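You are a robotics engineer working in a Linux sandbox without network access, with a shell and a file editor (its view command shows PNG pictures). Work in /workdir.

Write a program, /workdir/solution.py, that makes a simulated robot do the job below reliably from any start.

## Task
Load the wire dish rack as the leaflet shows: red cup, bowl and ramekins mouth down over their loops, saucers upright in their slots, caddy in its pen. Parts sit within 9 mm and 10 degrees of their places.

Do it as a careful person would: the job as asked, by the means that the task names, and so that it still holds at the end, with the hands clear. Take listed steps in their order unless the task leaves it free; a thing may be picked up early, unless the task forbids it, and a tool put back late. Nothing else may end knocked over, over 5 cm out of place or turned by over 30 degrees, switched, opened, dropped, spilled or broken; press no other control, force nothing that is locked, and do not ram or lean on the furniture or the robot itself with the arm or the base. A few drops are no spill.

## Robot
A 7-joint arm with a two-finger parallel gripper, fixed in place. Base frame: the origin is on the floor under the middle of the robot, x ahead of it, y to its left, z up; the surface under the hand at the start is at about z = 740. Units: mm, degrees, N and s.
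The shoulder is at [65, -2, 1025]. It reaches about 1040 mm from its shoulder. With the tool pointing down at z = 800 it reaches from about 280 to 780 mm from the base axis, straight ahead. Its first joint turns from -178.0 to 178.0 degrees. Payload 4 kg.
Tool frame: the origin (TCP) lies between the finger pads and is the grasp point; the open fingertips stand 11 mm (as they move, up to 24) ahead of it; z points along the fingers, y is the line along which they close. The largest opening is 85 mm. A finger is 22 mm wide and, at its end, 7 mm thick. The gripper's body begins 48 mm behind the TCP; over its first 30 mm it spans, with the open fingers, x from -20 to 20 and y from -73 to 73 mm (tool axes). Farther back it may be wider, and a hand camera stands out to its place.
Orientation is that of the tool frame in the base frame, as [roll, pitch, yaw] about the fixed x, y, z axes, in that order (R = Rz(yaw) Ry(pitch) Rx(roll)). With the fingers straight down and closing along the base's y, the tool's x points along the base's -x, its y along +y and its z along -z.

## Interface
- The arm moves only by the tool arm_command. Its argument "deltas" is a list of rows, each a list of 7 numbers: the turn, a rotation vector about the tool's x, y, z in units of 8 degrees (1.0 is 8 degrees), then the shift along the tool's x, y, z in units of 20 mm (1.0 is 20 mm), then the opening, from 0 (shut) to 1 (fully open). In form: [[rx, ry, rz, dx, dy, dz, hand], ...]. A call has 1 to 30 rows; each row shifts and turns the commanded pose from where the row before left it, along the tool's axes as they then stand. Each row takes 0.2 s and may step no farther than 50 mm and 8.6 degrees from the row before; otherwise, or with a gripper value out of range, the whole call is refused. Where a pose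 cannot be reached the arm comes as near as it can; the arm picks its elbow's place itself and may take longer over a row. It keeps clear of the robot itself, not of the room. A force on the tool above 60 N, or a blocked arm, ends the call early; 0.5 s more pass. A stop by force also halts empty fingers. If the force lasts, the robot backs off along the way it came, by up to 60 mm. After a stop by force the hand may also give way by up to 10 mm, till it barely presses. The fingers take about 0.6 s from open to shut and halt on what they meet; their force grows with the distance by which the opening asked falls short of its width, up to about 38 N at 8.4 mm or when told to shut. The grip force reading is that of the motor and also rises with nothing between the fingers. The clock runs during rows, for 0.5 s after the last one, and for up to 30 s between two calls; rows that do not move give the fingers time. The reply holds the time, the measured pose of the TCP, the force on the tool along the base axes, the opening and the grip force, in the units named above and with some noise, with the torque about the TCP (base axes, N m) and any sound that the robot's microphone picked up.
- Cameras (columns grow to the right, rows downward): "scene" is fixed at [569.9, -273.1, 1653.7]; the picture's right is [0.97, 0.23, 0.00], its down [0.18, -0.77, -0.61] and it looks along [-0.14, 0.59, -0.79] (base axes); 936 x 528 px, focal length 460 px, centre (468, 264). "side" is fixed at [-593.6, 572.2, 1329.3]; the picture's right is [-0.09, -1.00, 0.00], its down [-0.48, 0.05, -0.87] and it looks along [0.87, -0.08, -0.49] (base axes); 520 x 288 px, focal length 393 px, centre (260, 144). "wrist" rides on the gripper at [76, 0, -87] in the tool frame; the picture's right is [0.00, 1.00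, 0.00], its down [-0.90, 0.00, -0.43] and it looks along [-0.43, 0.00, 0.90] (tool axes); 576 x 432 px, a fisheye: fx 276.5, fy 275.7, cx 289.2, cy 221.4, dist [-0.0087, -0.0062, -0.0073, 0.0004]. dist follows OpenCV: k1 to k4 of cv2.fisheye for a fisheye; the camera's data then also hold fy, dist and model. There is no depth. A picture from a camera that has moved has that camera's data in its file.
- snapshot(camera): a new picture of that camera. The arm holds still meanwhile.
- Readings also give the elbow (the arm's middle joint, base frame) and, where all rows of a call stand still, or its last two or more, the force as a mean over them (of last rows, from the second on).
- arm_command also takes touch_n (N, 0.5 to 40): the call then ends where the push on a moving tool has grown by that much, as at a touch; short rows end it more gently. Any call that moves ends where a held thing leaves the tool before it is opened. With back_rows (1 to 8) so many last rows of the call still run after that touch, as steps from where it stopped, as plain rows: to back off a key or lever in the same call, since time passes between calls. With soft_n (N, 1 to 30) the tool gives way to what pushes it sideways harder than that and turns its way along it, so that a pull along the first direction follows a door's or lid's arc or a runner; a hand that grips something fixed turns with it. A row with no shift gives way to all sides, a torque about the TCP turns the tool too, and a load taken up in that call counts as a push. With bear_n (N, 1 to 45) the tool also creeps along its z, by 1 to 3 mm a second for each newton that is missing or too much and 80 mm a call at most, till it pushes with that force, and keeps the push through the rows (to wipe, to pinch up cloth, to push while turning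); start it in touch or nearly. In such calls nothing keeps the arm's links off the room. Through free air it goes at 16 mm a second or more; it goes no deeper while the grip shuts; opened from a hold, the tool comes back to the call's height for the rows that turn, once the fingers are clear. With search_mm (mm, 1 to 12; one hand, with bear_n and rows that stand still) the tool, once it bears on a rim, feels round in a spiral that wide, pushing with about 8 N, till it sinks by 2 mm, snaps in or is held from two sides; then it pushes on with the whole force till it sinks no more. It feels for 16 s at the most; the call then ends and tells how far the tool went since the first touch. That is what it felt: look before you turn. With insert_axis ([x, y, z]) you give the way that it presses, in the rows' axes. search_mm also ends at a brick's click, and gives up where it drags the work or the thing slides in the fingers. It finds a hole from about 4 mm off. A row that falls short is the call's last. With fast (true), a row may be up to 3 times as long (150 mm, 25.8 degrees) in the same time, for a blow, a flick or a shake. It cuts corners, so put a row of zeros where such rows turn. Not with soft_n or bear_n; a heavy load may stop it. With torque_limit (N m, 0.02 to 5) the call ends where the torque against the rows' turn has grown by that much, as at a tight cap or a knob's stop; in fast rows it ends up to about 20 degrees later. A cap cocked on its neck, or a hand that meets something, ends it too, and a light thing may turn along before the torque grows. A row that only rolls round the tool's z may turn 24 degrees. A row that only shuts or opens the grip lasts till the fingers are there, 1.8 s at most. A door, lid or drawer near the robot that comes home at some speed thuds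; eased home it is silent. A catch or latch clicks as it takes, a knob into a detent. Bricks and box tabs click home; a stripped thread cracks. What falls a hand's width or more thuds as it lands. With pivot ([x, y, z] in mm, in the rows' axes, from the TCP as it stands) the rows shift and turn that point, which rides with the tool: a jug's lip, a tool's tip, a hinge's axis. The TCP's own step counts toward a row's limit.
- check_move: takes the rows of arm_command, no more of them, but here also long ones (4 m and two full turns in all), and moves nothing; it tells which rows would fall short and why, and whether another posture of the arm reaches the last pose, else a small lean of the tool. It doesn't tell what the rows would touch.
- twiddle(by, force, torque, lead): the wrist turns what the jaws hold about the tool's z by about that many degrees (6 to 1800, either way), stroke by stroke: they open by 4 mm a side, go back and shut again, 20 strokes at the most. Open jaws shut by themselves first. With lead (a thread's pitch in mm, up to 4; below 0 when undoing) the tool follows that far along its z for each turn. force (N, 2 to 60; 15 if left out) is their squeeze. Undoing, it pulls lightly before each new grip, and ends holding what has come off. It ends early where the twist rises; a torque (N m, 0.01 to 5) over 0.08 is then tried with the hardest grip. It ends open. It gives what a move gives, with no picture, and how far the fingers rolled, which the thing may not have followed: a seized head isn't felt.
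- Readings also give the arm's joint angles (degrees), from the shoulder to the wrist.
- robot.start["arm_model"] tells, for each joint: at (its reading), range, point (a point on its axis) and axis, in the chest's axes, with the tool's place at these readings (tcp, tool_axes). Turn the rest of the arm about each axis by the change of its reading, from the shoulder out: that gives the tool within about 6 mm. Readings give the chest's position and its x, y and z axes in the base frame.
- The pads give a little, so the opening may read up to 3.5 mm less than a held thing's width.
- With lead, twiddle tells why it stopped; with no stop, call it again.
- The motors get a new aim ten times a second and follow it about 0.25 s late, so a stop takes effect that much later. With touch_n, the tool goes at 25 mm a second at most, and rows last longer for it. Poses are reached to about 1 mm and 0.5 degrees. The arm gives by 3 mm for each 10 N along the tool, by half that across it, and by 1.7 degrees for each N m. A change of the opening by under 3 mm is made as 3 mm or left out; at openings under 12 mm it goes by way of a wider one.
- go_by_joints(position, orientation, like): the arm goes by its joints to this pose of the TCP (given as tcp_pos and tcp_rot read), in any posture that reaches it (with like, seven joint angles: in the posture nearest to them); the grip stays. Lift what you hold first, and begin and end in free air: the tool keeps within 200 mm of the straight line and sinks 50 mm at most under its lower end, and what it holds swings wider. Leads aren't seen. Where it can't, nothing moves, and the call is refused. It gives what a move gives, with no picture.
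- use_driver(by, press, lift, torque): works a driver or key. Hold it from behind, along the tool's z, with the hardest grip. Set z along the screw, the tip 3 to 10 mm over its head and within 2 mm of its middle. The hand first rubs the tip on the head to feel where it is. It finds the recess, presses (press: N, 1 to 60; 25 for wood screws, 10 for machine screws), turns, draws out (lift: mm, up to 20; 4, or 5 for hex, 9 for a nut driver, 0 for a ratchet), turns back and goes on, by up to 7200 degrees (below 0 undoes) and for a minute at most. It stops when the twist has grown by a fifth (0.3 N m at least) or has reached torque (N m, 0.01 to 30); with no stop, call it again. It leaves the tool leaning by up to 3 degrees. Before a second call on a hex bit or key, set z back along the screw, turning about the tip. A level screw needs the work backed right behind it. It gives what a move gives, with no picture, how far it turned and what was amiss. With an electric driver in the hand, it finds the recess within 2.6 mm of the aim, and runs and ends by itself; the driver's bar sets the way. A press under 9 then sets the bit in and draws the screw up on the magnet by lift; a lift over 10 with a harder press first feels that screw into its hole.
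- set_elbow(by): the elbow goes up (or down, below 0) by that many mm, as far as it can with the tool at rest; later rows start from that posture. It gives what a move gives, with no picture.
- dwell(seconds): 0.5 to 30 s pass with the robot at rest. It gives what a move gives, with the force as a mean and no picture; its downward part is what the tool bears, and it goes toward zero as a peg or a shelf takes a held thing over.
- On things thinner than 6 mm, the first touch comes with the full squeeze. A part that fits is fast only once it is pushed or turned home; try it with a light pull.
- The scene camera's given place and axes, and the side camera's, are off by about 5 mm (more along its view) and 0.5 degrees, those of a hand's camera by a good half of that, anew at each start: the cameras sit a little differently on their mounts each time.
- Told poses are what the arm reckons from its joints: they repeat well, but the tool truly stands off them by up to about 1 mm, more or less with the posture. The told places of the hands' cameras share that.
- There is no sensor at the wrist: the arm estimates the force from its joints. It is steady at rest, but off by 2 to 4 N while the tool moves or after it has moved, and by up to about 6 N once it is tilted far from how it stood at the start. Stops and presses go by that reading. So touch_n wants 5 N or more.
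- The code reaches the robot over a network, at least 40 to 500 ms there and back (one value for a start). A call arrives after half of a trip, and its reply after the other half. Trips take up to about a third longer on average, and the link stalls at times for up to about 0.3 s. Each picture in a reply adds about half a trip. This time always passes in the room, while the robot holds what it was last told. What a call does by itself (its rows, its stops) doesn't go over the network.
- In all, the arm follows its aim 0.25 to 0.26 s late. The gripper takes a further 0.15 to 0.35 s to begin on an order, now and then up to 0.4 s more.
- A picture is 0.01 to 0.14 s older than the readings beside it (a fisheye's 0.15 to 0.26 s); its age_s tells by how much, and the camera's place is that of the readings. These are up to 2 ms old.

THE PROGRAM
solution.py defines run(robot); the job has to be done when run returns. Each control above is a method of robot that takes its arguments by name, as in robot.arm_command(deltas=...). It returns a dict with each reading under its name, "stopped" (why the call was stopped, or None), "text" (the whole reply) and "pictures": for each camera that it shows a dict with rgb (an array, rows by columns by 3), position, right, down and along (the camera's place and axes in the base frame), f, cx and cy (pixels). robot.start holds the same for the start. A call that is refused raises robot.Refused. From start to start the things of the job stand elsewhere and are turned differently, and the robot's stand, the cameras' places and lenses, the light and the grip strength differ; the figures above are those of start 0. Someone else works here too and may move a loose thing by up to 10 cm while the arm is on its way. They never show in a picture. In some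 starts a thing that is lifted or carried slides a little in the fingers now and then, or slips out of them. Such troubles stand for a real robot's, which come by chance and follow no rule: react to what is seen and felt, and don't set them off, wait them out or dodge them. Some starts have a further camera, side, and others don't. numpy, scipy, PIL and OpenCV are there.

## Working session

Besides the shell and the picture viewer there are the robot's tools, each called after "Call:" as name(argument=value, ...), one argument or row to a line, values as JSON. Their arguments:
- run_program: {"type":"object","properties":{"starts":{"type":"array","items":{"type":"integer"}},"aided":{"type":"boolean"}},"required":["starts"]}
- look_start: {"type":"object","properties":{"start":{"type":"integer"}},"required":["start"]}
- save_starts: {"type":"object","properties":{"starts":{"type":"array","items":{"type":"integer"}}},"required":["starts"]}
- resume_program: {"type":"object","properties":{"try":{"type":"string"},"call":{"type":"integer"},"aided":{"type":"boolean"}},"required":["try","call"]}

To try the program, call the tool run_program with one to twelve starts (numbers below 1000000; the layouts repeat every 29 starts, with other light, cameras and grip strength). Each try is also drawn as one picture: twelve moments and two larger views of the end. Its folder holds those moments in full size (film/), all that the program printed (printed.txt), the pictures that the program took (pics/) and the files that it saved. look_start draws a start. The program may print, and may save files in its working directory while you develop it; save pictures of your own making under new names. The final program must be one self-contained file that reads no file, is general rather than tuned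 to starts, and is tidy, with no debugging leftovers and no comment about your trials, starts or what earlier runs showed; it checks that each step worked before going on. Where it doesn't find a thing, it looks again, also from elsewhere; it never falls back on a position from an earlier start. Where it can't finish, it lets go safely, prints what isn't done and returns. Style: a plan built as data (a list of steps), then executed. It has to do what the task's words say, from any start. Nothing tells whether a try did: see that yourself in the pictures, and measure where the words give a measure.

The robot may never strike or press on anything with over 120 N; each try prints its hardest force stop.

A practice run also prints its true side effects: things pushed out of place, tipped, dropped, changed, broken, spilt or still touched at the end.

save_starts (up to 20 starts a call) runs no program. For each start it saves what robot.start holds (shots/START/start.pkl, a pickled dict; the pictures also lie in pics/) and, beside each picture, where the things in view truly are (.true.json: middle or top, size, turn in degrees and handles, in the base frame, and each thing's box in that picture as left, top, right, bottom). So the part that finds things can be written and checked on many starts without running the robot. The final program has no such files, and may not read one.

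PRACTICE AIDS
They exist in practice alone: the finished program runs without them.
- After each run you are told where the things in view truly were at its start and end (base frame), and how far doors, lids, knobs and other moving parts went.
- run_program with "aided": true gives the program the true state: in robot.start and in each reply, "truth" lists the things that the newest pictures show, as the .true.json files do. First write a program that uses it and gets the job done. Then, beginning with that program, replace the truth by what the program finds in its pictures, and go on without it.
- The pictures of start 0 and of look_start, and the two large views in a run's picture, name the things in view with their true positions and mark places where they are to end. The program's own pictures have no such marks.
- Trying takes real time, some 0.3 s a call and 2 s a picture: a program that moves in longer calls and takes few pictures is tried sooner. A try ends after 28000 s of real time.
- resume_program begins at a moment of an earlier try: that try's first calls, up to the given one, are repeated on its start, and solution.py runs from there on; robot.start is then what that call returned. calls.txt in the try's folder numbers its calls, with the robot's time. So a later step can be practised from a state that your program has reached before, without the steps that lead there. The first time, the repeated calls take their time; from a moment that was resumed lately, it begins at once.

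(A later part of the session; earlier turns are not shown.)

```bash
cd /workdir; cat src/50_plan.py src/60_arm.py
```

```text
# ---------------------------------------------------------------- motion planning

class Trouble(Exception):
    """A move or a check went wrong."""


def carried(T, balls):
    return np.concatenate([apply(T, balls[:, :3]), np.broadcast_to(balls[:, 3:], T.shape[:-2] + (len(balls), 1))], axis=-1)


def load_balls(shape, grip):
    """A held thing as balls in the tool's axes; grip is the tool's pose in the thing's axes."""
    return np.c_[apply(inverse(grip), shape.hull), np.ones(len(shape.hull))]


def bottom(balls):
    """How far the lowest of the balls is over the table."""
    return (balls[..., 2] - balls[..., 3]).min() - TABLE_Z


def gaps(balls, things, cap=50.0):
    """How far each ball is from the nearest thing, up to cap."""
    flat = balls.reshape(-1, 4)
    out = np.full(len(flat), cap)
    for thing in things:
        hull = apply(thing.T, thing.shape.hull)
        near = np.flatnonzero(flat[:, 2] - flat[:, 3] < hull[:, 2].max() + cap)
        for k in (0, 1):
            c, r = flat[near, k], flat[near, 3] + cap
            near = near[(c + r > hull[:, k].min()) & (c - r < hull[:, k].max())]
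        out[near] = np.minimum(out[near], thing.shape.distance(apply(inverse(thing.T), flat[near, :3])) - flat[near, 3])
    return out.reshape(balls.shape[:-1])


@dataclass
class Option:
    """One way to do something at any of several sites.

    The path lists straight moves as (tool pose in the site's axes, how far it is raised from there).
    """

    path: list
    opening: float
    sites: np.ndarray
    costs: object = 0.0
    extra: np.ndarray = field(default_factory=lambda: np.zeros((0, 4)))

    def sampled(self):
        poses, lifts = [self.path[0][0][None]], [[self.path[0][1]]]
        for (A, a), (B, b) in zip(self.path, self.path[1:]):
            steps = between(A, B, 20, 10, math.ceil(abs(b - a) / 20))
            poses.append(steps)
            lifts.append(np.linspace(a, b, len(steps) + 1)[1:])
        return np.concatenate(poses), np.concatenate(lifts)


@dataclass
class Choice:
    cost: float
    option: Option
    site: np.ndarray
    q: np.ndarray


class Planner:
    """Ranks options by how clear they keep of things and of the joints' limits."""

    LEAST, WANTED = 4.0, 20.0

    def __init__(self, chain):
        self.chain = chain
        self.body = STAND + [Thing(Prism(chain.hub[:2] + circle(60, 16), 700, chain.hub[2] + 55), np.eye(4))]

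    def rank(self, options, things, q_now, enough=250):
        """The workable pairs of option and site, the best first."""
        found = []
        for option in options:
            path, lifts = option.sampled()
            wrists = apply(option.sites, self.chain.wrist(path)) + lifts[:, None] * Z
            reach = np.linalg.norm(wrists - self.chain.hub, axis=2)
            costs = option.costs + np.maximum(0, 330 - reach.min(1)) / 60 + np.maximum(0, reach.max(1) - 660) / 50
            order = np.argsort(costs)
            order = order[((reach.min(1) > 255) & (reach.max(1) < 728))[order]]
            hand = hand_balls(option.opening)
            swept, rise = carried(path, hand).reshape(-1, 4), np.repeat(lifts, len(hand))
            cells = np.round(np.c_[swept[:, :3], rise] / np.maximum(2, swept[:, 3:] / 3))
            some = np.unique(np.c_[cells, swept[:, 3]], axis=0, return_index=True)[1]
            swept, rise, kept = swept[some], rise[some], []
            for k in range(0, len(order), 120):
                some = order[k:k + 120]
                some = some[gaps(carried(option.sites[some], option.extra), things).min(1, initial=50) >= self.LEAST]
                balls = carried(option.sites[some], swept)
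                balls[..., 2] += rise
                gap = gaps(balls, things + self.body, self.WANTED).min(1)
                good = (gap >= self.LEAST) & ((balls[..., 2] - balls[..., 3]).min(1) > TABLE_Z + 1)
                if good.any():
                    tight = 4 * (1 - gap[good] / self.WANTED) ** 2
                    kept += self.track(option, some[good], costs[some[good]] + tight, things, q_now)
                if len(kept) > enough:
                    break
            found += kept
        return sorted(found, key=lambda choice: choice.cost)

    def track(self, option, some, costs, things, q_now):
        """Follows the path at each site from several postures; returns those that get through."""
        swivels = np.radians([0, 25, -25] if len(some) > 20 else [0, 20, -20, 45, -45])
        sites, swivel = np.repeat(option.sites[some], len(swivels), axis=0), np.tile(swivels, len(some))
        goals = [raised(sites @ T, lift) for T, lift in zip(*option.sampled())]
        first, miss = self.chain.postures(goals[0], swivel)
        q, room, gap = first, np.full(len(first), 180.0), np.full(len(first), 40.0)
        for goal in goals:
            q, off = self.chain.solve(q, goal, 2)
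            miss, room = np.maximum(miss, off), np.minimum(room, self.chain.room(q))
            gap = np.minimum(gap, gaps(self.chain.link_balls(self.chain.forward(q)[2]), things + STAND).min(1))
        costs = (np.repeat(costs, len(swivels)) + 4 * np.maximum(0, 1 - room / 25) ** 2 + abs(swivel)
                 + 0.35 * abs(first - q_now).max(1) + (40 - gap) / 15)
        return [Choice(costs[k], option, sites[k], first[k]) for k in np.flatnonzero((miss < 2) & (room > 4) & (gap > 12))]


class Router:
    """Finds routes by the joints for one hand, with its load, among things.

    risk(tool poses, their height over the table) tells how much a route should shun each pose.
    """

    SIDES, LEVELS = np.arange(-180.0, 181, 30), np.arange(28.0, 440, 27)
    WANTED = 35.0

    def __init__(self, planner, hand, things, risk):
        self.chain, self.things, self.body, self.risk = planner.chain, things, planner.body, risk
        self.hand = hand[np.unique(np.c_[np.round(hand[:, :3] / 11), hand[:, 3] > 20], axis=0, return_index=True)[1]]

    def weigh(self, q):
        """For each posture: the TCP's place, the gap to whatever is nearest, and the toll for a mm of the way."""
        T, _, points = self.chain.forward(q)
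        balls = carried(T, self.hand)
        low = (balls[..., 2] - balls[..., 3]).min(1) - TABLE_Z
        gap = np.min([gaps(balls, self.things + self.body, self.WANTED).min(1), low + 8,
                      gaps(self.chain.link_balls(points), self.things + STAND, self.WANTED).min(1)], axis=0)
        tight = np.minimum(gap, np.maximum(8, 2 * self.chain.room(q)))
        return T[:, :3, 3], gap, 1 + ((self.WANTED - tight) / 8) ** 2 + 300 * (gap < 8) + self.risk(T, low)

    @staticmethod
    def length(p0, q0, p1, q1):
        return np.linalg.norm(p1 - p0, axis=-1) + 120 * abs(q1 - q0).max(-1) + 1e-3

    def lattice(self, q0, q1):
        """Postures by stage of the way, distance from the base and level."""
        p = self.chain.forward(np.array([q0, q1]))[0][:, :3, 3] - self.chain.hub
        radii, bearings = np.hypot(p[:, 0], p[:, 1]), np.unwrap(np.arctan2(p[:, 1], p[:, 0]))
        count = 2 + int(max(np.hypot(np.ptp(radii), radii.mean() * np.ptp(bearings)) / 32, abs(q1 - q0).max() / 0.16))
        q = np.linspace(q0, q1, count)
        T = self.chain.forward(q)[0]
        balls = carried(T, self.hand)
        floor = T[:, 2, 3] - (balls[..., 2] - balls[..., 3]).min(1) + TABLE_Z
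        r, t = np.linspace(*radii, count)[:, None, None] + self.SIDES[:, None], np.linspace(*bearings, count)[:, None, None]
        goals = np.tile(T[:, None, None], (1, len(self.SIDES), len(self.LEVELS), 1, 1))
        goals[..., 0, 3], goals[..., 1, 3] = self.chain.hub[0] + r * np.cos(t), self.chain.hub[1] + r * np.sin(t)
        goals[..., 2, 3] = floor[:, None, None] + self.LEVELS
        q = self.chain.solve(np.repeat(q, goals[0].size // 16, axis=0), goals.reshape(-1, 4, 4), 5)[0]
        return np.clip(q, self.chain.low + 0.08, self.chain.high - 0.08), goals.shape[:3]

    def cheapest(self, q0, q1):
        """The postures of the cheapest way through the lattice."""
        q, shape = self.lattice(q0, q1)
        p, _, toll = self.weigh(q)
        index = np.arange(len(q)).reshape(shape)
        padded = np.pad(index, 1, constant_values=-1)
        steps = [step for step in itertools.product((0, -1), (-1, 0, 1), (-1, 0, 1)) if any(step)]
        b = np.concatenate([np.roll(padded, step, (0, 1, 2))[1:-1, 1:-1, 1:-1].ravel() for step in steps])
        a, b = np.tile(index.ravel(), len(steps))[b >= 0], b[b >= 0]
        graph = csr_matrix((self.length(p[a], q[a], p[b], q[b]) * (toll[a] + toll[b]), (a, b)), (len(q), len(q)))
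        first, last = (stage[abs(q[stage] - end).sum(1).argmin()]
                       for stage, end in ((index[0, len(self.SIDES) // 2], q0), (index[-1, len(self.SIDES) // 2], q1)))
        before, way = dijkstra(graph, indices=first, return_predecessors=True)[1], [last]
        while way[-1] != first:
            way.append(before[way[-1]])
        return np.vstack([q0, q[way[::-1]], q1])

    def leg(self, q0, q1):
        """A plain joint move's cost and its least gap; one that strays far from its straight line has no gap."""
        q = np.linspace(q0, q1, 3 + int(abs(q1 - q0).max() / 0.03))
        p, gap, toll = self.weigh(q)
        strays = np.linalg.norm(p - np.linspace(p[0], p[-1], len(p)), axis=1).max() > 150 or p[:, 2].min() < p[[0, -1], 2].min() - 30
        return self.length(p[:-1], q[:-1], p[1:], q[1:]) @ (toll[:-1] + toll[1:]) / 2, -np.inf if strays else gap.min()

    def route(self, q0, q1):
        """The few postures to go through from q0 to q1, or None."""
        way = self.cheapest(q0, q1)
        costs, clearances = np.array([self.leg(a, b) for a, b in zip(way, way[1:])]).T
        if clearances.min() < min(6, *self.weigh(way[[0, -1]])[1]) - 2:
            return None
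        at, stops = 0, []
        while at < len(way) - 1:
            for to in range(len(way) - 1, at, -1):
                cost, gap = self.leg(way[at], way[to])
                if cost < 1.04 * costs[at:to].sum() + 60 and gap >= min(25, clearances[at:to].min() - 2):
                    break
            at = to
            stops.append(way[to])
        return stops

# ---------------------------------------------------------------- the robot

REFUSED = 'the robot refused a move'


class Arm:
    """The robot's controls in terms of poses, with its last readings and its cameras."""

    def __init__(self, robot):
        self.robot = robot
        self.chain = Chain(robot.start)
        self.cameras = {name: Camera() for name in robot.start['pictures']}
        self.asked = 1.0
        self.note(robot.start)

    def note(self, reply):
        self.T, self.q = tool_pose(reply), np.radians(reply['joint angles'])
        self.opening, self.force = reply['gripper_width'], np.array(reply['ft_force'])
        return reply['stopped']

    def order(self, control, **arguments):
        """Gives a move; returns why it ended early, or None."""
        try:
            return self.note(control(**arguments))
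        except self.robot.Refused as refusal:
            return f'{REFUSED}: {refusal}'

    def view(self, name, picture):
        balls = carried(self.T, hand_balls(np.clip(self.opening, 0, 85)))
        if name != 'wrist':
            points = self.chain.forward(self.q[None])[2]
            links = [np.linspace(points[0, a], points[0, b], 10) for a, b in ((1, 3), (3, 5))]
            links.append(np.linspace([*self.chain.hub[:2], TABLE_Z], self.chain.hub, 8))
            mast = [(*MAST, z, 32 if z < 1400 else 70) for z in range(720, 1520, 30)]
            balls = np.vstack([balls, mast, np.c_[np.vstack(links), np.full(28, 56.0)]])
        return View(picture, self.cameras[name], balls)

    def look(self, name='wrist'):
        return self.view(name, self.robot.snapshot(camera=name)['pictures'][name])

    def travel(self, q):
        """Goes to a posture by the joints; returns why that ended early, or None."""
        T = self.chain.forward(q[None])[0][0]
        return self.order(self.robot.go_by_joints, position=T[:3, 3].tolist(), like=np.degrees(q).tolist(),
                          orientation=Rotation.from_matrix(T[:3, :3]).as_euler('xyz', degrees=True).tolist())

    def move(self, *poses, mm=30.0, degrees=6.0, opening=None, **limits):
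        """Straight moves through the poses; returns why they ended early, or None."""
        if opening is not None:
            self.asked = float(np.clip(opening / 85, 0, 1))
        rows, last = [], self.T
        for goal in poses:
            for T in between(last, goal, mm, degrees):
                step = np.r_[np.degrees(rotvec(last, T)) / 8, (inverse(last) @ T)[:3, 3] / 20, self.asked]
                rows.append(step.tolist())
                last = T
        for k in range(0, len(rows), 30):
            stopped = self.order(self.robot.arm_command, deltas=rows[k:k + 30], **limits)
            if stopped:
                return stopped
        if np.linalg.norm(self.T[:3, 3] - last[:3, 3]) > 8 or np.linalg.norm(rotvec(self.T, last)) > 0.07:
            return 'the arm fell short of the pose'
        return None

    def fingers(self, *openings):
        """Sets the opening, through several in turn if given."""
        rows = [[0.0] * 6 + [float(np.clip(w / 85, 0, 1))] for w in openings]
        self.asked = rows[-1][6]
        self.order(self.robot.arm_command, deltas=rows + rows[-1:])
```

```bash
cd /workdir; cat src/65_find.py src/70_scene.py src/75_steps.py
```

```text
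# ---------------------------------------------------------------- finding things

def lattice(half, step):
    """Level points round the origin, as rows (along y) by columns (along x) by 3."""
    x, y = np.meshgrid(*(np.arange(-(h // step), h // step + 1) * step for h in half))
    return np.dstack([x, y, np.zeros(x.shape)]).astype(float)


def spread(views, image, P):
    """What each view's image shows at these points (0 where hidden), and how freely it sees them."""
    uv = [view.project(P) for view in views]
    seen = np.array([view.read(view.open, u) for view, u in zip(views, uv)])
    return seen * np.array([view.read(image(view), u) for view, u in zip(views, uv)]), seen


def is_wood(view):
    return ((view.wood > 0.35) & (view.wood < 1.6)).astype(np.float32)


def ridges(view):
    """How much each pixel stands out as part of a thin bright line."""
    return np.minimum(1, cv2.morphologyEx(view.blue, cv2.MORPH_TOPHAT, np.ones((7, 7), np.uint8)) / view.level)


def find_table(views):
    """The pose of the table's top, with x along its length."""
    best, cells = (-1, None), lattice((1100, 900), 20)
    for yaw in range(0, 180, 3):
        frame = shift(400, 100, TABLE_Z) @ turn(Z, yaw)
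        wood, seen = spread(views, is_wood, apply(frame, cells))
        share = (wood.sum(0) + 0.05) / (seen.sum(0) + 0.2)
        score = cv2.boxFilter(share, -1, tuple(int(h / 10) for h in TABLE_HALF), borderType=cv2.BORDER_CONSTANT)
        if score.max() > best[0]:
            best = (score.max(), frame @ shift(*cells.reshape(-1, 3)[score.argmax()]))
    return best[1]


def refine_table(T, views):
    """The pose near T that has the most wood just inside the table's edges and the least just outside."""
    cells, best = lattice(TABLE_HALF + 100, 4), (-np.inf, T)
    for yaw in np.arange(-5, 5.1, 0.5):
        frame = T @ turn(Z, yaw)
        wood, seen = spread(views, is_wood, apply(frame, cells))
        share = ((wood.sum(0) - 0.5 * seen.sum(0)) / (seen.sum(0) + 0.1)).astype(np.float32)
        outside = (abs(lattice(TABLE_HALF + 24, 4)[..., :2]) - TABLE_HALF).max(2)
        score = cv2.matchTemplate(share, (-np.sign(outside) * (outside > -25)).astype(np.float32), cv2.TM_CCORR)
        row, column = np.unravel_index(score.argmax(), score.shape)
        if score.max() > best[0]:
            best = (score.max(), frame @ shift(4 * (column - score.shape[1] // 2), 4 * (row - score.shape[0] // 2), 0))
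    return best[1]


def find_rack(views, table):
    """The pose at which the rack's rim matches best, to within a half turn."""
    cells = lattice(TABLE_HALF + 120, 4)
    lines, seen = spread(views, ridges, apply(table, cells) + [0, 0, RACK.rim])
    lines = cv2.GaussianBlur((lines.sum(0) / (seen.sum(0) + 0.1)).astype(np.float32), (0, 0), 0.8)
    best = (-np.inf, None)
    for yaw in np.arange(0, 180, 1.5):
        stencil = np.zeros((125, 125), np.float32)
        for grow, weight in (((1, 1, 1), 1), ((1.08, 1.11, 1), -1)):
            u, v, _ = np.round(apply(turn(Z, yaw), RACK_RIM.points * grow) / 4 + 62).astype(int).T
            np.add.at(stencil, (v, u), weight)
        score = cv2.matchTemplate(lines, stencil, cv2.TM_CCORR)
        row, column = np.unravel_index(score.argmax(), score.shape)
        if score.max() > best[0]:
            best = (score.max(), table @ shift(*cells[row + 62, column + 62]) @ turn(Z, yaw))
    return best[1]


def turn_rack(T, views):
    """The rack's pose or its half turn, whichever the fittings bear out."""
    ways = [fit(RACK_FITTINGS, T @ turn(Z, yaw), views, np.zeros(6), reaches=(2,)) for yaw in (0, 180)]
    return max(ways, key=lambda way: way.support).T


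def filled(shape, poses, views, grow=1.0):
    """For each pose, how much of the shape, grown about its middle, shows in its colour."""
    middle = shape.core.mean(0)
    colour, seen = spread(views, lambda view: view.inside[shape.colour], apply(poses, middle + grow * (shape.core - middle)))
    return colour.sum((0, 2)) / np.maximum(seen.sum((0, 2)), 0.4 * len(shape.core))


def on_table(mm, up=0.4):
    """The doubt about a thing that rests on the table."""
    return [mm, mm, up, 0, 0, 0.3]


def guesses(shape, lie, views, spots):
    """The few poses at these spots in which a shape would best fill a patch of its colour."""
    rest = resting(shape, lie)
    colour, seen = spread(views, lambda view: view.inside[shape.colour], spots + Thing(shape, rest).middle)
    near = spots[colour.sum(0) > np.maximum(0.5, 0.45 * seen.sum(0))]
    yaws = range(0, 360, 15) if abs(lie[2, 2]) < 0.99 else range(0, 180, 10) if shape is CADDY else (0,)
    poses = np.tile(np.array([turn(Z, yaw) @ rest for yaw in yaws]), (len(near), 1, 1))
    poses[:, :3, 3] += np.repeat(near, len(yaws), axis=0)
    score = np.zeros(len(poses))
    for k in range(0, len(poses), 4000):
        score[k:k + 4000] = filled(shape, poses[k:k + 4000], views) - 0.5 * filled(shape, poses[k:k + 4000], views, 1.7)
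    for _ in range(5):
        if not len(score) or score.max() < 0.45:
            return
        T = poses[score.argmax()]
        score[(np.linalg.norm(poses[:, :3, 3] - T[:3, 3], axis=1) < 25) & (abs(poses[:, :3, 0] @ T[:3, 0]) > 0.8)] = 0
        yield T


def clearest(shape, T, views, count):
    """The views that show a thing largest and least hidden."""
    def worth(view):
        uv = view.project(apply(T, shape.hull))
        return view.read(view.open, uv).mean() ** 4 / np.linalg.norm(view.eye - T[:3, 3])

    ranked = sorted(views, key=worth, reverse=True)[:count]
    return [view for view in ranked if worth(view) >= 0.3 * worth(ranked[0])]


def find_part(shape, views, spots, askew=False):
    """The best fit for a shape that rests at one of these spots, or None; with askew it may lean any way."""
    loose = views[0].camera.slack > 2
    doubt = [10, 10, 10, 0.25, 0.25, 0.25] if askew else on_table(12, 8 if loose else 0.4)
    lies = [turn(Y, -tilt) for tilt in range(0, 181, 30)] if askew else shape.lies.values()

    def tried(T, how):
        return how(shape, T, clearest(shape, T, views, 1 if loose else 3), doubt)

    fits = sorted((tried(T, fit) for lie in lies for T in guesses(shape, lie, views, spots)), key=lambda f: -f.merit)
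    if fits and (fits[0].support < 0.85 or fits[0].visible < 0.7):
        fits = [tried(f.T, refit) for k, f in enumerate(fits) if k < 3 or askew and f.support > 0.3]
    fits = [(f, filled(shape, f.T[None], views)[0]) for f in fits if f.support > 0.55 and f.visible > 0.4]
    return max((pair for pair in fits if pair[1] > 0.65), key=lambda pair: pair[0].merit * pair[1], default=[None])[0]


def find_clutter(views, others, table, known):
    """Whatever else hides the table's top, as prisms: the broad leaflet is tall, the rest is low.

    A small patch where the other views show wood is only glare.
    """
    cells = apply(table, lattice(TABLE_HALF - 10, 6))
    wood, seen = spread([view.without(known) for view in views], is_wood, cells)
    hidden = (wood.max(0) < 0.5) & (seen.max(0) > 0.9)
    hidden &= gaps(np.dstack([cells + [0, 0, 15], np.zeros(hidden.shape)]), known) > 18
    solid = cv2.morphologyEx(hidden.astype(np.uint8), cv2.MORPH_OPEN, np.ones((5, 5), np.uint8), borderValue=0)
    count, labels = cv2.connectedComponents(solid)
    found = []
    for patch in (cells[labels == k] for k in range(1, count)):
        if len(patch) > 600:
            found.append(Prism(patch[:, :2], TABLE_Z, TABLE_Z + 275, 0.35))
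        elif spread(others, is_wood, patch)[0].max(0).mean() < 0.8:
            found.append(Prism(patch[:, :2], TABLE_Z, TABLE_Z + 120))
    return [Thing(prism, np.eye(4)) for prism in found]


# ---------------------------------------------------------------- the scene

PARTS = (BOWL, CUP, SAUCER, SAUCER, RAMEKIN, RAMEKIN, CADDY)


def apart(shape, A, B):
    """How far two poses of a part differ: mm between its middles, and degrees, its symmetry aside."""
    degrees = angle(A[:3, 2], B[:3, 2])
    if shape is CADDY:
        degrees = max(degrees, min(angle(A[:3, 0], B[:3, 0]), angle(A[:3, 0], -B[:3, 0])))
    return np.linalg.norm(Thing(shape, A).middle - Thing(shape, B).middle), degrees


class Scene:
    """Where everything is believed to be, kept up to date from the wrist camera's pictures."""

    def __init__(self, table):
        self.table, self.rack = table, None
        self.parts, self.clutter = [], []

    def things(self, *but):
        return [t for t in self.parts + self.clutter + [self.rack] if t is not None and t not in but]

    def spots(self, margin, step):
        return apply(self.table, lattice(TABLE_HALF - margin, step)).reshape(-1, 3)

    def inset(self, P):
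        """How far points lie inside the table's edges."""
        return (TABLE_HALF - abs(apply(inverse(self.table), P)[:, :2])).min(1)

    def off_rack(self, P):
        """How far points lie outside the rack, seen from above."""
        return (abs(apply(inverse(self.rack.T), P)[:, :2]) - RACK.hull.max(0)[:2]).max(1)

    def in_rack(self, part):
        return self.off_rack(part.middle[None])[0] < 0

    def unhidden(self, view, part):
        """The view without whatever hides a part or could be taken for it."""
        far = np.linalg.norm(part.middle - view.eye)
        others = [p for p in self.parts if p is not part
                  and (p.shape.colour == part.shape.colour or np.linalg.norm(p.middle - view.eye) < far)]
        return view.without(others + [self.rack] * (part.shape is CADDY and not self.in_rack(part)))

    def find_loose(self, views, keep, askew=False):
        """Looks all over the table for the parts, but for those that are kept; with askew, in the rack too."""
        self.parts, wanted = list(keep), list(PARTS)
        for part in keep:
            wanted.remove(part.shape)
        spots = self.spots(-10, 8)
        inside = self.off_rack(spots) < 10
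        anywhere = np.vstack([spots[~inside]] + [spots[inside] + z * Z for z in (RACK.floor, 40, 70)])
        for shape in wanted:
            masked = [view.without(self.parts) for view in views]
            found = find_part(shape, [view.without([self.rack]) for view in masked] if shape is CADDY else masked, spots[~inside])
            if askew and (not found or found.support < 0.78 or found.visible < 0.7):
                other = find_part(shape, masked, anywhere, askew)
                if other and (not found or other.merit > 1.15 * found.merit):
                    found = other
            if found:
                self.parts.append(Thing(shape, found.T))

    def fit_rack(self, T, views):
        doubt = [8, 8, 0.3, 0, 0, 0.04]
        top = fit(RACK_TOP, T, views, doubt, reaches=(8, 5, 3))
        whole = fit(RACK, top.T, views, doubt, reaches=(3, 2, 2))
        return Fit(whole.T, min(top.support, whole.support), top.visible, top.merit)

    def follow_rack(self, views, held=None):
        """Refits the rack, and moves what it holds along with it; several views can find it anew. Tells if it was found."""
        views = [view.without(self.parts) for view in views]
        found = self.fit_rack(self.rack.T, views)
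        if found.visible < 0.12:
            return True
        if found.support < 0.7 and len(views) > 1:
            T = find_rack(views, self.table)
            other = self.fit_rack(T if T[:3, 0] @ self.rack.T[:3, 0] > 0 else T @ turn(Z, 180), views)
            found = other if other.support > found.support + 0.15 else found
        if found.support >= 0.5:
            self.move_rack(found.T, held)
        return found.support >= 0.5

    def move_rack(self, T, held=None):
        if apart(CADDY, T, self.rack.T)[0] > 4:
            for part in [p for p in self.parts if p is not held and self.in_rack(p)]:
                part.T = T @ inverse(self.rack.T) @ part.T
        self.rack.T = T

    def confirm(self, part, views):
        """Refits a part in the rack; tells whether the views bear it out."""
        views = clearest(part.shape, part.T, [self.unhidden(view, part) for view in views], 3)
        found = refit(part.shape, part.T, views, [5, 5, 2, 0.06, 0.06, 0.06])
        if found.visible < 0.2:
            return True
        if found.support < 0.5 or filled(part.shape, found.T[None], views)[0] < 0.5:
            return False
        part.T = found.T
        return True

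    def follow(self, part, view, closely):
        """Checks that a part is still in its place, or finds it nearby; tells how far it has moved, or None."""
        before = part.T
        if self.in_rack(part):
            return sum(apart(part.shape, before, part.T)) if self.confirm(part, [view]) else None
        view = self.unhidden(view, part)
        found = refit(part.shape, part.T, [view], on_table(10))
        if found.visible < (0.25 if closely else 0.6):
            return 0.0
        if found.support < 0.6:
            spots = self.spots(-10, 6)
            spots = spots[(np.linalg.norm(spots - part.middle, axis=1) < 150) & (self.off_rack(spots) > 10)]
            other = find_part(part.shape, [view], spots)
            if other and other.support > found.support + 0.15:
                found = other
            elif found.support < 0.4 or filled(part.shape, found.T[None], [view])[0] < 0.5:
                return None
        moved = sum(apart(part.shape, before, found.T))
        if closely or moved > 10 and found.support > 0.75:
            part.T = found.T
            return moved
        return 0.0



# ---------------------------------------------------------------- the plan

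def grip(radius, height, slant, back, roll=0, skew=0):
    """The tool's pose in a part's axes, aimed at a point from the mouth's side (slant 0) or the base's (180)."""
    return shift(radius, 0, height) @ turn(Y, 180 + slant) @ turn(X, skew) @ turn(Z, roll) @ shift(0, 0, -back)


@dataclass(eq=False)
class Way:
    """A way to hold a part: its grips, the fingers' opening round it and on it, and how it can then be laid down.

    Between two ways that span the part, the open fingers can swing round it from one grip to the other.
    """

    grips: list
    opening: float
    width: float
    lie: str
    spans: bool = False


# The first way of each part takes it to its seat; the later ones turn it over toward that, a quarter at a time,
# or move it out of a tight place.
WAYS = {
    SAUCER: [Way([grip(55.5, 25, 40, 11 + abs(skew) / 12, roll, skew) for skew in (0, -28, 28) for roll in (90, -90)], 17, 4, 'up')],
    CADDY: [Way([grip(0, 95, 0, 0)], 30, 4, 'up'),
            Way([grip(14, 95, 48, 0, roll) for roll in (0, 180)], 30, 4, 'up'),
            Way([turn(Z, 90) @ grip(30, 55, 48, 0, roll) for roll in (0, 180)], 78, 55, 'up'),
            Way([turn(Z, 90) @ grip(28, 20, 135, 0, roll) for roll in (0, 180)], 78, 53, 'end'),
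            Way([turn(Z, 90) @ grip(35, 40, 90, 0, roll) for roll in (0, 180)], 72, 54, 'end'),
            Way([grip(14, 91, 85, 0, roll) for roll in (0, 180)], 30, 4, 'side')],
    CUP: [Way([grip(0, 10, 180, 0)], 85, 64, 'down', spans=True),
          Way([grip(0, 22, 135, 3)], 85, 65, 'down', spans=True),
          Way([grip(0, 124, 45, 3)], 85, 70, 'side', spans=True),
          Way([grip(0, 60, 90, 3)], 85, 66, 'side', spans=True)],
    BOWL: [Way([grip(0, -2, 180, 0)], 85, 62, 'down', spans=True),
           Way([grip(0, 12, 128, 8)], 85, 64, 'down', spans=True),
           Way([grip(61.5, 88, 28, 0, roll) for roll in (90, -90)], 28, 4, 'side'),
           Way([grip(0, 6, 90, 8)], 85, 62, 'side', spans=True)],
    RAMEKIN: [Way([grip(0, 6, 180, 0)], 72, 54, 'down', spans=True),
              Way([grip(0, 16, 138, 6)], 76, 56, 'down', spans=True),
              Way([grip(0, 27, 48, 6)], 76, 57, 'side', spans=True),
              Way([grip(0, 21, 90, 6)], 76, 56, 'side', spans=True),
              Way([grip(0, 21, 90, 18, roll) for roll in (90, -90)], 56, 42, 'side')],
}


@dataclass(eq=False)
class Step:
    """A part, its seat in the rack's axes, and from how high over that it is lowered."""

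    name: str
    shape: object
    seat: np.ndarray
    hover: float


def slot(x):
    """A saucer on its rim, its hollow side toward the cup."""
    return shift(x, 52, 68.5) @ turn(Y, -90) @ shift(0, 0, -SAUCER.height / 2)


def over_loop(shape, loop):
    return shift(*RACK.loops[loop][:2], RACK.floor) @ resting(shape, shape.lies['down'])


PLAN = [
    Step('first saucer', SAUCER, slot(50), 90),
    Step('second saucer', SAUCER, slot(-15.3), 90),
    Step('caddy', CADDY, shift(133, 52, RACK.floor), 60),
    Step('cup', CUP, over_loop(CUP, 1), 95),
    Step('bowl', BOWL, over_loop(BOWL, 0), 62),
    Step('first ramekin', RAMEKIN, over_loop(RAMEKIN, 2), 60),
    Step('second ramekin', RAMEKIN, over_loop(RAMEKIN, 3), 60),
]
```

```bash
cd /workdir; sed -n 1,235p src/80_job.py
```

```text
# ---------------------------------------------------------------- carrying it out

DOWN = turn(X, 180)
OVER_PARTS, OVER_RACK, OVER_TABLE = 175.0, 100.0, 30.0
CAMERA_IN_TOOL = np.array([76.0, 0, -87])
IN_HAND = [8, 2, 8, 0.06, 0.22, 0.06]


def spins(degrees):
    return np.array([turn(Z, a) for a in degrees])


def likenesses(shape, T, G):
    """The poses that look the same as T and let a grip come from above, and how much less each is liked."""
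    sites = T @ spins(range(0, 360, 180 if shape is CADDY else 6))
    dip = -(sites @ G)[:, 2, 2]
    return sites[dip > 0.3], 10 * (dip.max() - dip[dip > 0.3])


def backed(G, mm):
    return G @ shift(0, 0, -mm)


def take_option(way, G, sites, costs, lift):
    """Down from over all parts, in along the fingers, and up with the part."""
    over = OVER_PARTS - bottom(carried(sites[0] @ backed(G, 60), hand_balls(way.opening)))
    return Option([(backed(G, 60), max(0, over)), (backed(G, 60), 0), (G, 0), (G, lift)], way.opening, sites, costs)


class Loader:
    """Carries out the plan's steps, one pick and put at a time."""

    def __init__(self, robot):
        self.arm = Arm(robot)
        self.planner = Planner(self.arm.chain)
        self.scene = Scene(find_table([self.arm.view(*item) for item in robot.start['pictures'].items()]))
        self.held, self.way, self.grip = None, None, None
        self.around, self.put_back, self.surveys = None, False, 0

    # -- moving

    def hand(self):
        balls = hand_balls(np.clip(self.arm.opening, 0, 85))
        return np.vstack([balls, load_balls(self.held.shape, self.grip)]) if self.held else balls

    def check_hold(self, stopped=None):
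        if self.held and ('left the tool' in (stopped or '') or self.arm.opening < max(0.8, self.way.width - 12)):
            part, self.held = self.held, None
            part.T = self.arm.T @ inverse(self.grip)
            raise Trouble(f'the {part.shape.name} slipped out of the fingers')

    def feel(self, *poses, **limits):
        """Straight moves that may end early; tells why they did."""
        stopped = self.arm.move(*poses, **limits)
        self.check_hold(stopped)
        return stopped

    def move(self, *poses, **limits):
        stopped = self.feel(*poses, **limits)
        if stopped:
            raise Trouble(stopped)

    def risk(self, T, low):
        """The empty hand keeps over all parts; a load keeps low, and off the rack and the table's edges."""
        if not self.held:
            return np.maximum(0, OVER_PARTS - low) / 15
        P = (T @ inverse(self.grip) @ shift(0, 0, self.held.shape.height / 2))[:, :3, 3]
        return ((P[:, 2] - TABLE_Z) / 30 + 15 * np.maximum(0, 1 - self.scene.inset(P) / 140) ** 2
                + np.clip(2 - self.scene.off_rack(P) / 20, 0, 2))

    def travel(self, route):
        """Goes through a route's postures; tells whether the robot found its way between them."""
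        for q in route:
            stopped = self.arm.travel(q)
            self.check_hold(stopped)
            if stopped and stopped.startswith(REFUSED):
                return False
            if stopped:
                raise Trouble(stopped)
        return True

    def reach(self, options, *but):
        """Goes to the start of the best option to which there is a route; returns that choice, or None."""
        router = Router(self.planner, self.hand(), self.scene.things(self.held), self.risk)
        choices = self.planner.rank(options, self.scene.things(self.held, *but), self.arm.q)
        for choice in choices[:3] + choices[3:60:10]:
            route = router.route(self.arm.q, choice.q)
            if route and self.travel(route):
                return choice
        return None

    def rise(self, height):
        """Goes straight up till the hand and its load are this far over the table."""
        lift = height - bottom(carried(self.arm.T, self.hand()))
        if lift > 3:
            self.feel(raised(self.arm.T, lift))

    # -- looking

    def views_from(self, poses):
        """Pictures from these poses, or from the nearest that are clear."""
        offsets = np.vstack([corners((-30, -30, 0), (30, 30, 60)), np.outer((0, 40, 80, 130), Z)])
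        views = []
        for T in poses:
            sites = np.array([shift(*d) @ T for d in offsets])
            if self.reach([Option([(np.eye(4), 0)], self.arm.opening, sites, np.linalg.norm(offsets, axis=1) / 20)]):
                views.append(self.arm.look())
        if not views:
            raise Trouble('there is no clear way to a lookout')
        return views

    def sweep(self):
        """Pictures along the table, each time from other places."""
        aside, radius = ((0, 520), (9, 460), (-9, 580))[self.surveys % 3]
        self.surveys += 1
        middle = heading(self.scene.table[:3, 3]) + aside
        headings = sorted(middle + np.array([-48, -16, 16, 48]), reverse=bool(heading(self.arm.T[:3, 3]) > middle))
        return self.views_from(turn(Z, a) @ shift(radius, 0, 1120) @ turn(Z, 90) @ DOWN for a in headings)

    def circle_rack(self, low):
        x, y = self.scene.rack.T[:2, 3]
        return self.views_from(shift(x, y, TABLE_Z + height) @ turn(Z, heading((x, y)) + yaw) @ DOWN
                               for yaw, height in ((90, low), (0, 220), (-90, low)))

    def look_over_rack(self):
        """Finds the rack from three sides; returns the views."""
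        views = self.circle_rack(220)
        if not self.scene.follow_rack(views, self.held):
            raise Trouble('the rack was not found')
        return views

    def first_survey(self):
        """Finds everything, and how the wrist camera sits, from a sweep over the table and from close over the rack."""
        scene, camera = self.scene, self.arm.cameras['wrist']
        scene.rack, scene.parts, camera.mount = None, [], np.eye(4)
        scene.clutter = [Thing(Prism(scene.spots(0, 50)[:, :2], TABLE_Z, TABLE_Z + 275), np.eye(4))]
        views = self.sweep()
        fixed = [self.arm.look(name) for name in self.arm.cameras if name != 'wrist']
        scene.table = refine_table(find_table(views + fixed), views)
        scene.rack = Thing(RACK, find_rack(views, scene.table))
        scene.find_loose(views, [])
        scene.clutter = find_clutter(views, fixed, scene.table, scene.parts + [scene.rack])
        both, rim = views + self.circle_rack(140), Thing(RACK_RIM, scene.rack.T)
        calibrate(scene.parts, both, (14, 10, 7, 5))
        calibrate(scene.parts + [rim], both, (10, 8, 6, 4, 3))
        scene.rack.T = turn_rack(rim.T, both)
        calibrate(scene.parts + [scene.rack], both, (4, 3, 2, 2))
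        if scene.fit_rack(scene.rack.T, both).support < 0.62:
            raise Trouble('the rack was not found')
        camera.slack = 1.0
        scene.find_loose(both, [])
        scene.clutter = find_clutter(views, fixed, scene.table, scene.parts + [scene.rack])

    def survey(self):
        """Finds everything anew."""
        scene, first = self.scene, self.arm.cameras['wrist'].slack > 1
        self.rise(330 if first else OVER_PARTS + 40)
        if self.arm.opening < 80:
            self.arm.fingers(85)
        if first:
            return self.first_survey()
        views = self.sweep()
        scene.follow_rack(views)
        close = self.look_over_rack()
        scene.find_loose(views + close, [p for p in map(self.sitter, PLAN) if p and scene.confirm(p, close)], askew=True)

    def look(self, target=None, rack=False):
        """Brings up to date what a new picture shows nearby; tells how far anything had moved."""
        scene, view = self.scene, self.arm.look()
        moves, before = [self.measure_grip(view) if self.held else 0.0], scene.rack.T
        if rack and not scene.follow_rack([view], self.held):
            self.look_over_rack()
            return math.inf
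        if target:
            moves.append(scene.follow(target, view, True))
            if moves[-1] is None:
                raise Trouble(f'the {target.shape.name} is not where it was')
        moves += [scene.follow(p, view, False) or 0.0 for p in scene.parts
                  if p not in (self.held, target) and not scene.in_rack(p) and np.linalg.norm(p.middle - view.eye) < 450]
        return max(moves + [sum(apart(CADDY, before, scene.rack.T))])

    def measure_grip(self, view):
        """Finds how the held part sits in the fingers now; tells how far it has slid."""
        part, tool = self.held, self.arm.T
        before = part.T = tool @ inverse(self.grip)
        found = refit(part.shape, before, [self.scene.unhidden(view, part)], IN_HAND, tool, gain=0.55)
        if found.visible > 0.15 and found.support > 0.5:
            part.T, self.grip = found.T, inverse(found.T) @ tool
        return sum(apart(part.shape, before, part.T))

    # -- picking up

    def take_options(self, part, way, step):
        options = []
        for G in way.grips:
            sites, costs = likenesses(part.shape, part.T, G)
            costs += angle(G[:3, 2], way.grips[0][:3, 2]) / 10
            if len(sites) and len(way.grips) > 1 and way is WAYS[part.shape][0]:
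                later = self.planner.rank([self.seat_option(step, G)], self.scene.things(part), self.arm.q)
                costs += later[0].cost if later else 20
            if len(sites):
                options.append(take_option(way, G, sites, costs, self.lift(part)))
        return options

    def lift(self, part):
        return OVER_RACK if self.scene.in_rack(part) else OVER_TABLE

    def approach(self, part, step):
        """Brings the open hand round the part, looking on the way; returns the way and the grip."""
        for _ in range(5):
            for way in WAYS[part.shape]:
                choice = self.reach(self.take_options(part, way, step), part)
                if choice:
                    break
            else:
                raise Trouble(f'there is no clear way to the {part.shape.name}')
            part.T, G = choice.site, choice.option.path[-1][0]
            if self.look(part) < 12:
                self.move(part.T @ backed(G, 60), opening=way.opening)
                if self.look(part) < 12:
                    self.move(part.T @ G, mm=8, touch_n=10)
                    return way, G
                self.rise(OVER_PARTS)
        raise Trouble(f'the {part.shape.name} does not keep still')

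    def pick(self, part, step):
        """Takes the part and lifts it; one that slides toward the fingertips is put back, for a new grip."""
        if self.around:
            (self.way, G), self.around = self.around, None
            self.move(part.T @ G, opening=self.way.opening)
        else:
            self.way, G = self.approach(part, step)
        moved = self.look(part)
```

```bash
cd /workdir; sed -n 236,460p src/80_job.py; cat dev/hook.py
```

```text
        if moved > 25:
            raise Trouble(f'the {part.shape.name} moved from between the fingers')
        if moved > 2:
            self.move(part.T @ G)
        self.arm.fingers(0)
        if abs(self.arm.opening - self.way.width) > 8 or self.arm.opening < 0.8:
            raise Trouble(f'the fingers missed the {part.shape.name}')
        site, lift = part.T, self.lift(part)
        self.held, self.grip = part, inverse(site) @ self.arm.T
        self.move(raised(self.arm.T, lift), mm=10)
        self.look()
        mm, degrees = apart(part.shape, part.T, raised(site, lift))
        self.put_back = degrees < 12 and mm > (22 if self.put_back else 13)
        if self.put_back:
            print(f'The {part.shape.name} slid in the fingers; putting it back for a new grip.')
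            self.touch_down()
            self.leave(site, self.way if self.way.spans else None)

    # -- putting down

    def bring(self, option, rack=False):
        """Carries the held part over the best site of option(), anew while things move; returns the site, or None."""
        for _ in range(5):
            choice = self.reach([option()])
            if not choice:
                return None
            site = inverse(self.scene.rack.T) @ choice.site
            if self.look(rack=rack) < 12:
                return self.scene.rack.T @ site
        raise Trouble(f'the {self.held.shape.name} does not keep still')

    def lower(self, goal, hover):
        """Sets the held part down at the goal by touch, and sees that it got there; else it tries again."""
        part = self.held
        for offset in ((0, 0), (0, 0), (0, 0), (3, 0), (-3, 0), (0, 3), (0, -3)):
            aim = shift(*self.scene.rack.T[:3, :2] @ offset) @ goal
            self.move(raised(aim @ self.grip, hover), mm=10)
            self.feel(raised(aim @ self.grip, -1.5), mm=3.5, touch_n=7)
            self.look()
            mm, degrees = apart(part.shape, part.T, goal)
            if mm < 5.5 and degrees < 7:
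                return
            self.move(raised(self.arm.T, 15), mm=10)
            self.look()
            hover = max(10, part.middle[2] - Thing(part.shape, goal).middle[2])
        raise Trouble(f'the {part.shape.name} does not come down in its place')

    def touch_down(self):
        """Lowers the held part onto whatever is under it."""
        self.arm.move(raised(self.arm.T, -bottom(carried(self.arm.T, self.hand())) - 3), mm=3.5, touch_n=7)

    def release(self):
        self.arm.fingers(self.arm.opening + 6, self.way.opening)
        self.held = None

    def leave(self, site, way):
        """Lets go of the part at this site; for a next way, the open hand keeps round it so that it cannot roll off."""
        part = self.held
        self.release()
        part.T = site
        self.look(part)
        if way:
            self.around = (way, way.grips[0])
        else:
            self.move(backed(self.arm.T, 45))

    def lay_option(self, laid, after, stay):
        """The free spots of the table at which the held part can be laid down in plain sight and taken the next way."""
        part, scene, N = self.held, self.scene, after.grips[0]
        spots = scene.spots(part.shape.radius + 50, 30)
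        spots = spots[gaps(np.c_[spots + 10 * Z, np.zeros(len(spots))], scene.things(part), 200) > part.shape.radius + 15]
        poses = spins(range(0, 360, 20)) @ laid
        sites = np.concatenate([shift(*spot) @ poses for spot in spots])
        costs = np.linalg.norm(spots - part.middle, axis=1) / 150 + 5 * np.maximum(0, 1 - scene.inset(spots) / 180) ** 2
        costs = np.repeat(costs, len(poses))
        margin = np.vstack([part.shape.hull, apply(self.grip, np.linspace(CAMERA_IN_TOOL, np.zeros(3), 6))])
        margin = np.c_[margin, np.full(len(margin), 20)]
        path = [(self.grip, OVER_TABLE), (self.grip, 0)]
        if stay:
            return Option(path + [(N, 0), (N, OVER_TABLE)], max(self.way.opening, after.opening), sites, costs, margin)
        if after is not self.way:
            take = take_option(after, N, sites, costs, OVER_TABLE)
            takes = self.planner.rank([take], scene.things(part), self.arm.q, len(sites) * 3)
            takes = {take.site.tobytes(): take for take in reversed(takes)}.values()
            sites, costs = np.reshape([take.site for take in takes], (-1, 4, 4)), np.array([take.cost for take in takes])
        return Option(path + [(backed(self.grip, 45), 0), (backed(self.grip, 45), 80)], self.way.opening, sites, costs, margin)

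    def lay(self, go_on):
        """Lays the held part on the table as its way says or, failing that, as it can; with go_on, the hand may stay."""
        shape = self.held.shape
        for lie in dict.fromkeys([self.way.lie] + [way.lie for way in WAYS[shape]] + ['up']):
            laid = resting(shape, shape.lies[lie])
            after = next(way for way in WAYS[shape] if len(likenesses(shape, laid, way.grips[0])[0]))
            stay = go_on and self.way.spans and after.spans
            site = self.bring(lambda: self.lay_option(laid, after, stay))
            if site is not None:
                self.lower(site, OVER_TABLE - 5)
                return self.leave(site, after if stay else None)
        raise Trouble(f'there is no clear way to put the {shape.name} down')

    def seat_option(self, step, G):
        sites, costs = likenesses(step.shape, self.scene.rack.T @ step.seat, G)
        path = [(G, step.hover), (G, 0), (backed(G, 30), 0), (backed(G, 30), 60)]
        return Option(path, WAYS[step.shape][0].opening, sites, costs)

    def seat(self, step):
        """Puts the held part into its seat in the rack."""
        part = self.held
        site = self.bring(lambda: self.seat_option(step, self.grip), rack=True)
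        if site is None:
            raise Trouble(f'there is no clear way to the seat of the {step.name}')
        self.lower(site, step.hover - 5)
        self.release()
        away = backed(self.arm.T, 30)
        self.move(away, raised(away, 60), mm=12)
        self.look(part)

    # -- the steps

    def sitter(self, step):
        """The part that sits in the step's seat, or None."""
        for part in self.scene.parts:
            if part.shape is step.shape and part is not self.held:
                mm, degrees = apart(part.shape, part.T, self.scene.rack.T @ step.seat)
                if mm < 7.5 and degrees < 8.5:
                    return part
        return None

    def advance(self, step):
        """One pick and put toward the step's end."""
        seated = [self.sitter(other) for other in PLAN]
        free = [p for p in self.scene.parts if p.shape is step.shape and p not in seated]
        if not free:
            raise Trouble(f'the {step.name} was not found')
        goal = self.arm.T if self.around else self.scene.rack.T @ step.seat
        self.pick(min(free, key=lambda p: np.linalg.norm(p.middle - goal[:3, 3])), step)
        if self.held and self.way is WAYS[step.shape][0]:
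            self.seat(step)
        elif self.held:
            self.lay(go_on=True)

    def get_clear(self):
        """Lays down what is held, and takes the open hand back and up."""
        self.around = None
        if self.held:
            self.rise(self.lift(self.held))
            self.look()
            self.lay(go_on=False)
        else:
            if self.arm.asked == 0:
                self.arm.fingers(self.way.opening)
            if bottom(carried(self.arm.T, self.hand())) < OVER_PARTS - 20:
                self.feel(backed(self.arm.T, 55), mm=10)
        self.rise(OVER_PARTS)

    def recover(self, trouble):
        """Frees the hand and finds everything anew; a part that cannot be laid down is set down where it is."""
        for attempt in range(5):
            print(f'Looking again: {trouble}')
            try:
                if self.held and attempt > 2:
                    self.touch_down()
                    self.release()
                self.get_clear()
                return self.survey()
            except Trouble as further:
                trouble = further
        raise trouble

    def attempt(self, action, *arguments):
        """Does something, and recovers if it goes wrong; tells whether it went well."""
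        try:
            action(*arguments)
            return True
        except Trouble as trouble:
            self.recover(trouble)
            return False

    def load(self, step):
        troubles = 0
        for _ in range(20):
            if self.sitter(step) or troubles > 5:
                return
            troubles += not self.attempt(self.advance, step)

    def inspect(self):
        """Sees from three sides that what is in the rack is still in its place."""
        self.around = None
        views = self.look_over_rack()
        for part in self.scene.parts:
            if self.scene.in_rack(part) and not self.scene.confirm(part, views):
                raise Trouble(f'the {part.shape.name} is not where it was in the rack')

    def undone(self):
        return [step.name for step in PLAN if not self.sitter(step)]

    def work(self):
        self.attempt(self.survey)
        for _ in range(2):
            for step in PLAN:
                self.load(step)
            self.attempt(self.inspect)
            if not self.undone():
                return

    def withdraw(self):
        """Leaves the hand empty and high over everything."""
        if self.held:
            self.touch_down()
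            self.release()
            self.feel(backed(self.arm.T, 45), mm=10)
        self.rise(300)


def run(robot):
    loader = Loader(robot)
    try:
        loader.work()
    except Trouble as trouble:
        print(f'Giving up: {trouble}')
    loader.withdraw()
    print('Not done: ' + ', '.join(loader.undone()) if loader.undone() else 'The rack is loaded.')


# ======== development hook
import pickle as _pickle, time as _time, traceback as _tb, sys as _sys
np.set_printoptions(precision=1, suppress=True, linewidth=200)
_log = open('log.txt', 'w', buffering=1)
_S = {'n': 0, 'pic': 0, 't': 0.0, 'truth': [], 'loader': None, 'rec': []}
def _say(*a): print(f"[{_S['n']} {_S['t']:.0f}s]", *a, file=_log)
class _Robot:
    def __init__(self, robot): self._r = robot; self.start = robot.start; self.Refused = robot.Refused
    def __getattr__(self, name):
        def call(**kw):
            r = getattr(self._r, name)(**kw); _S['n'] += 1; _S['t'] = r.get('time', _S['t'])
            if name == 'snapshot':
                _S['pic'] += 1; _S['truth'] = r.get('truth', [])
                L = _S['loader']
                if L is not None:
                    key = lambda t: (t.shape.name, t.T.copy())
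                    _pickle.dump(dict(n=_S['n'], cam=kw['camera'], pic=r['pictures'][kw['camera']], T=L.arm.T, q=L.arm.q, opening=L.arm.opening, truth=_S['truth'],
                        mount=L.arm.cameras['wrist'].mount, tones=L.arm.cameras['wrist'].tones, parts=[key(p) for p in L.scene.parts], held=L.scene.parts.index(L.held) if L.held in L.scene.parts else None,
                        grip=L.grip, rack=None if L.scene.rack is None else L.scene.rack.T, table=L.scene.table, clutter=[(c.shape.hull) for c in L.scene.clutter]), open(f"rec{_S['n']:03d}.pkl", 'wb'))
            else:
                sound = [l for l in r['text'].splitlines() if 'sound' in l or 'thud' in l]
                if r['stopped'] or sound: _say('   STOP', name, (r['stopped'] or '')[:110], sound, 'F', r['ft_force'], 'w', r['gripper_width'])
            return r
        return call
def _err(part):
    c = [t for t in _S['truth'] if t['name'].endswith(part.shape.name)]
    if not c: return 'no truth'
    P = apply(part.T, part.shape.hull); mid = (P.max(0) + P.min(0)) / 2 if False else part.middle
    t = min(c, key=lambda t: np.linalg.norm(mid - t['centre']))
    return f"err {mid - t['centre']} tilt {angle(part.T[:3,2], Z):.0f}/{t.get('tilt')}"
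def _logfit(_fit, only):
    def new(shape, T, views, *a, **k):
        f = _fit(shape, T, views, *a, **k); who = _sys._getframe(1).f_code.co_name
        if who in only:
            d = apart(shape if shape.name != 'rack' else CADDY, T, f.T)
            if who != 'follow' or _sys._getframe(1).f_locals.get('closely') or (f.visible > .6 and (f.support < .6 or d[0] > 6)):
                _say(f'      {who} {shape.name} sup {f.support:.2f} vis {f.visible:.2f} d {d[0]:.1f} {d[1]:.1f}', _err(Thing(shape, f.T)) if _S['truth'] else '', f"w {_S['loader'].arm.opening}" if who == 'measure_grip' else '')
        return f
    return new
fit = _logfit(fit, ('fit_rack',)); refit = _logfit(refit, ('follow', 'confirm', 'measure_grip'))
def _wrap(cls, name, show=None):
    old = getattr(cls, name)
    def new(self, *a, **k):
        t = _time.process_time()
        if show is None: _say(name, *[getattr(x, 'name', None) or getattr(getattr(x, 'shape', None), 'name', '') for x in a])
        try: r = old(self, *a, **k)
        except Exception as e:
            if not getattr(e, '_seen', 0): e._seen = 1; _say('!!', name, repr(e)[:200])
            raise
        if show: _say('  ', name, show(self, a, r), f'cpu {_time.process_time() - t:.1f}')
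        return r
    setattr(cls, name, new)
for _n in ('survey', 'pick', 'approach', 'lay', 'seat', 'lower', 'release', 'load', 'recover', 'inspect', 'touch_down', 'look_over_rack', 'withdraw'):
    if hasattr(Loader, _n): _wrap(Loader, _n)
_wrap(Loader, 'reach', lambda s, a, r: 'none' if r is None else f'cost {r.cost:.1f} site {r.site[:3,3]} q {np.degrees(r.q).round()} dq {np.degrees(abs(r.q - s.arm.q).max()):.0f}')
_wrap(Arm, 'fingers', lambda s, a, r: f'{a} -> {s.opening}')
_init = Loader.__init__
def _new_init(self, robot): _init(self, robot); _S['loader'] = self
Loader.__init__ = _new_init
_run = run
def run(robot):
    _pickle.dump(dict(robot.start), open('start.pkl', 'wb'))
    try: _run(_Robot(robot))
    except Exception: _say(_tb.format_exc()); print('EXC', _tb.format_exc().splitlines()[-1][:150])
    L = _S['loader']
    _say('mount', L.arm.cameras['wrist'].mount[:3, 3], 'rack', L.scene.rack.T[:3, 3], heading(L.scene.rack.T[:3, 0]))
    for p in L.scene.parts: _say('end', p.shape.name, apply(inverse(L.scene.rack.T), p.middle[None])[0], (L.scene.rack.T[:3, :3].T @ p.T[:3, 2]) * 57)
```

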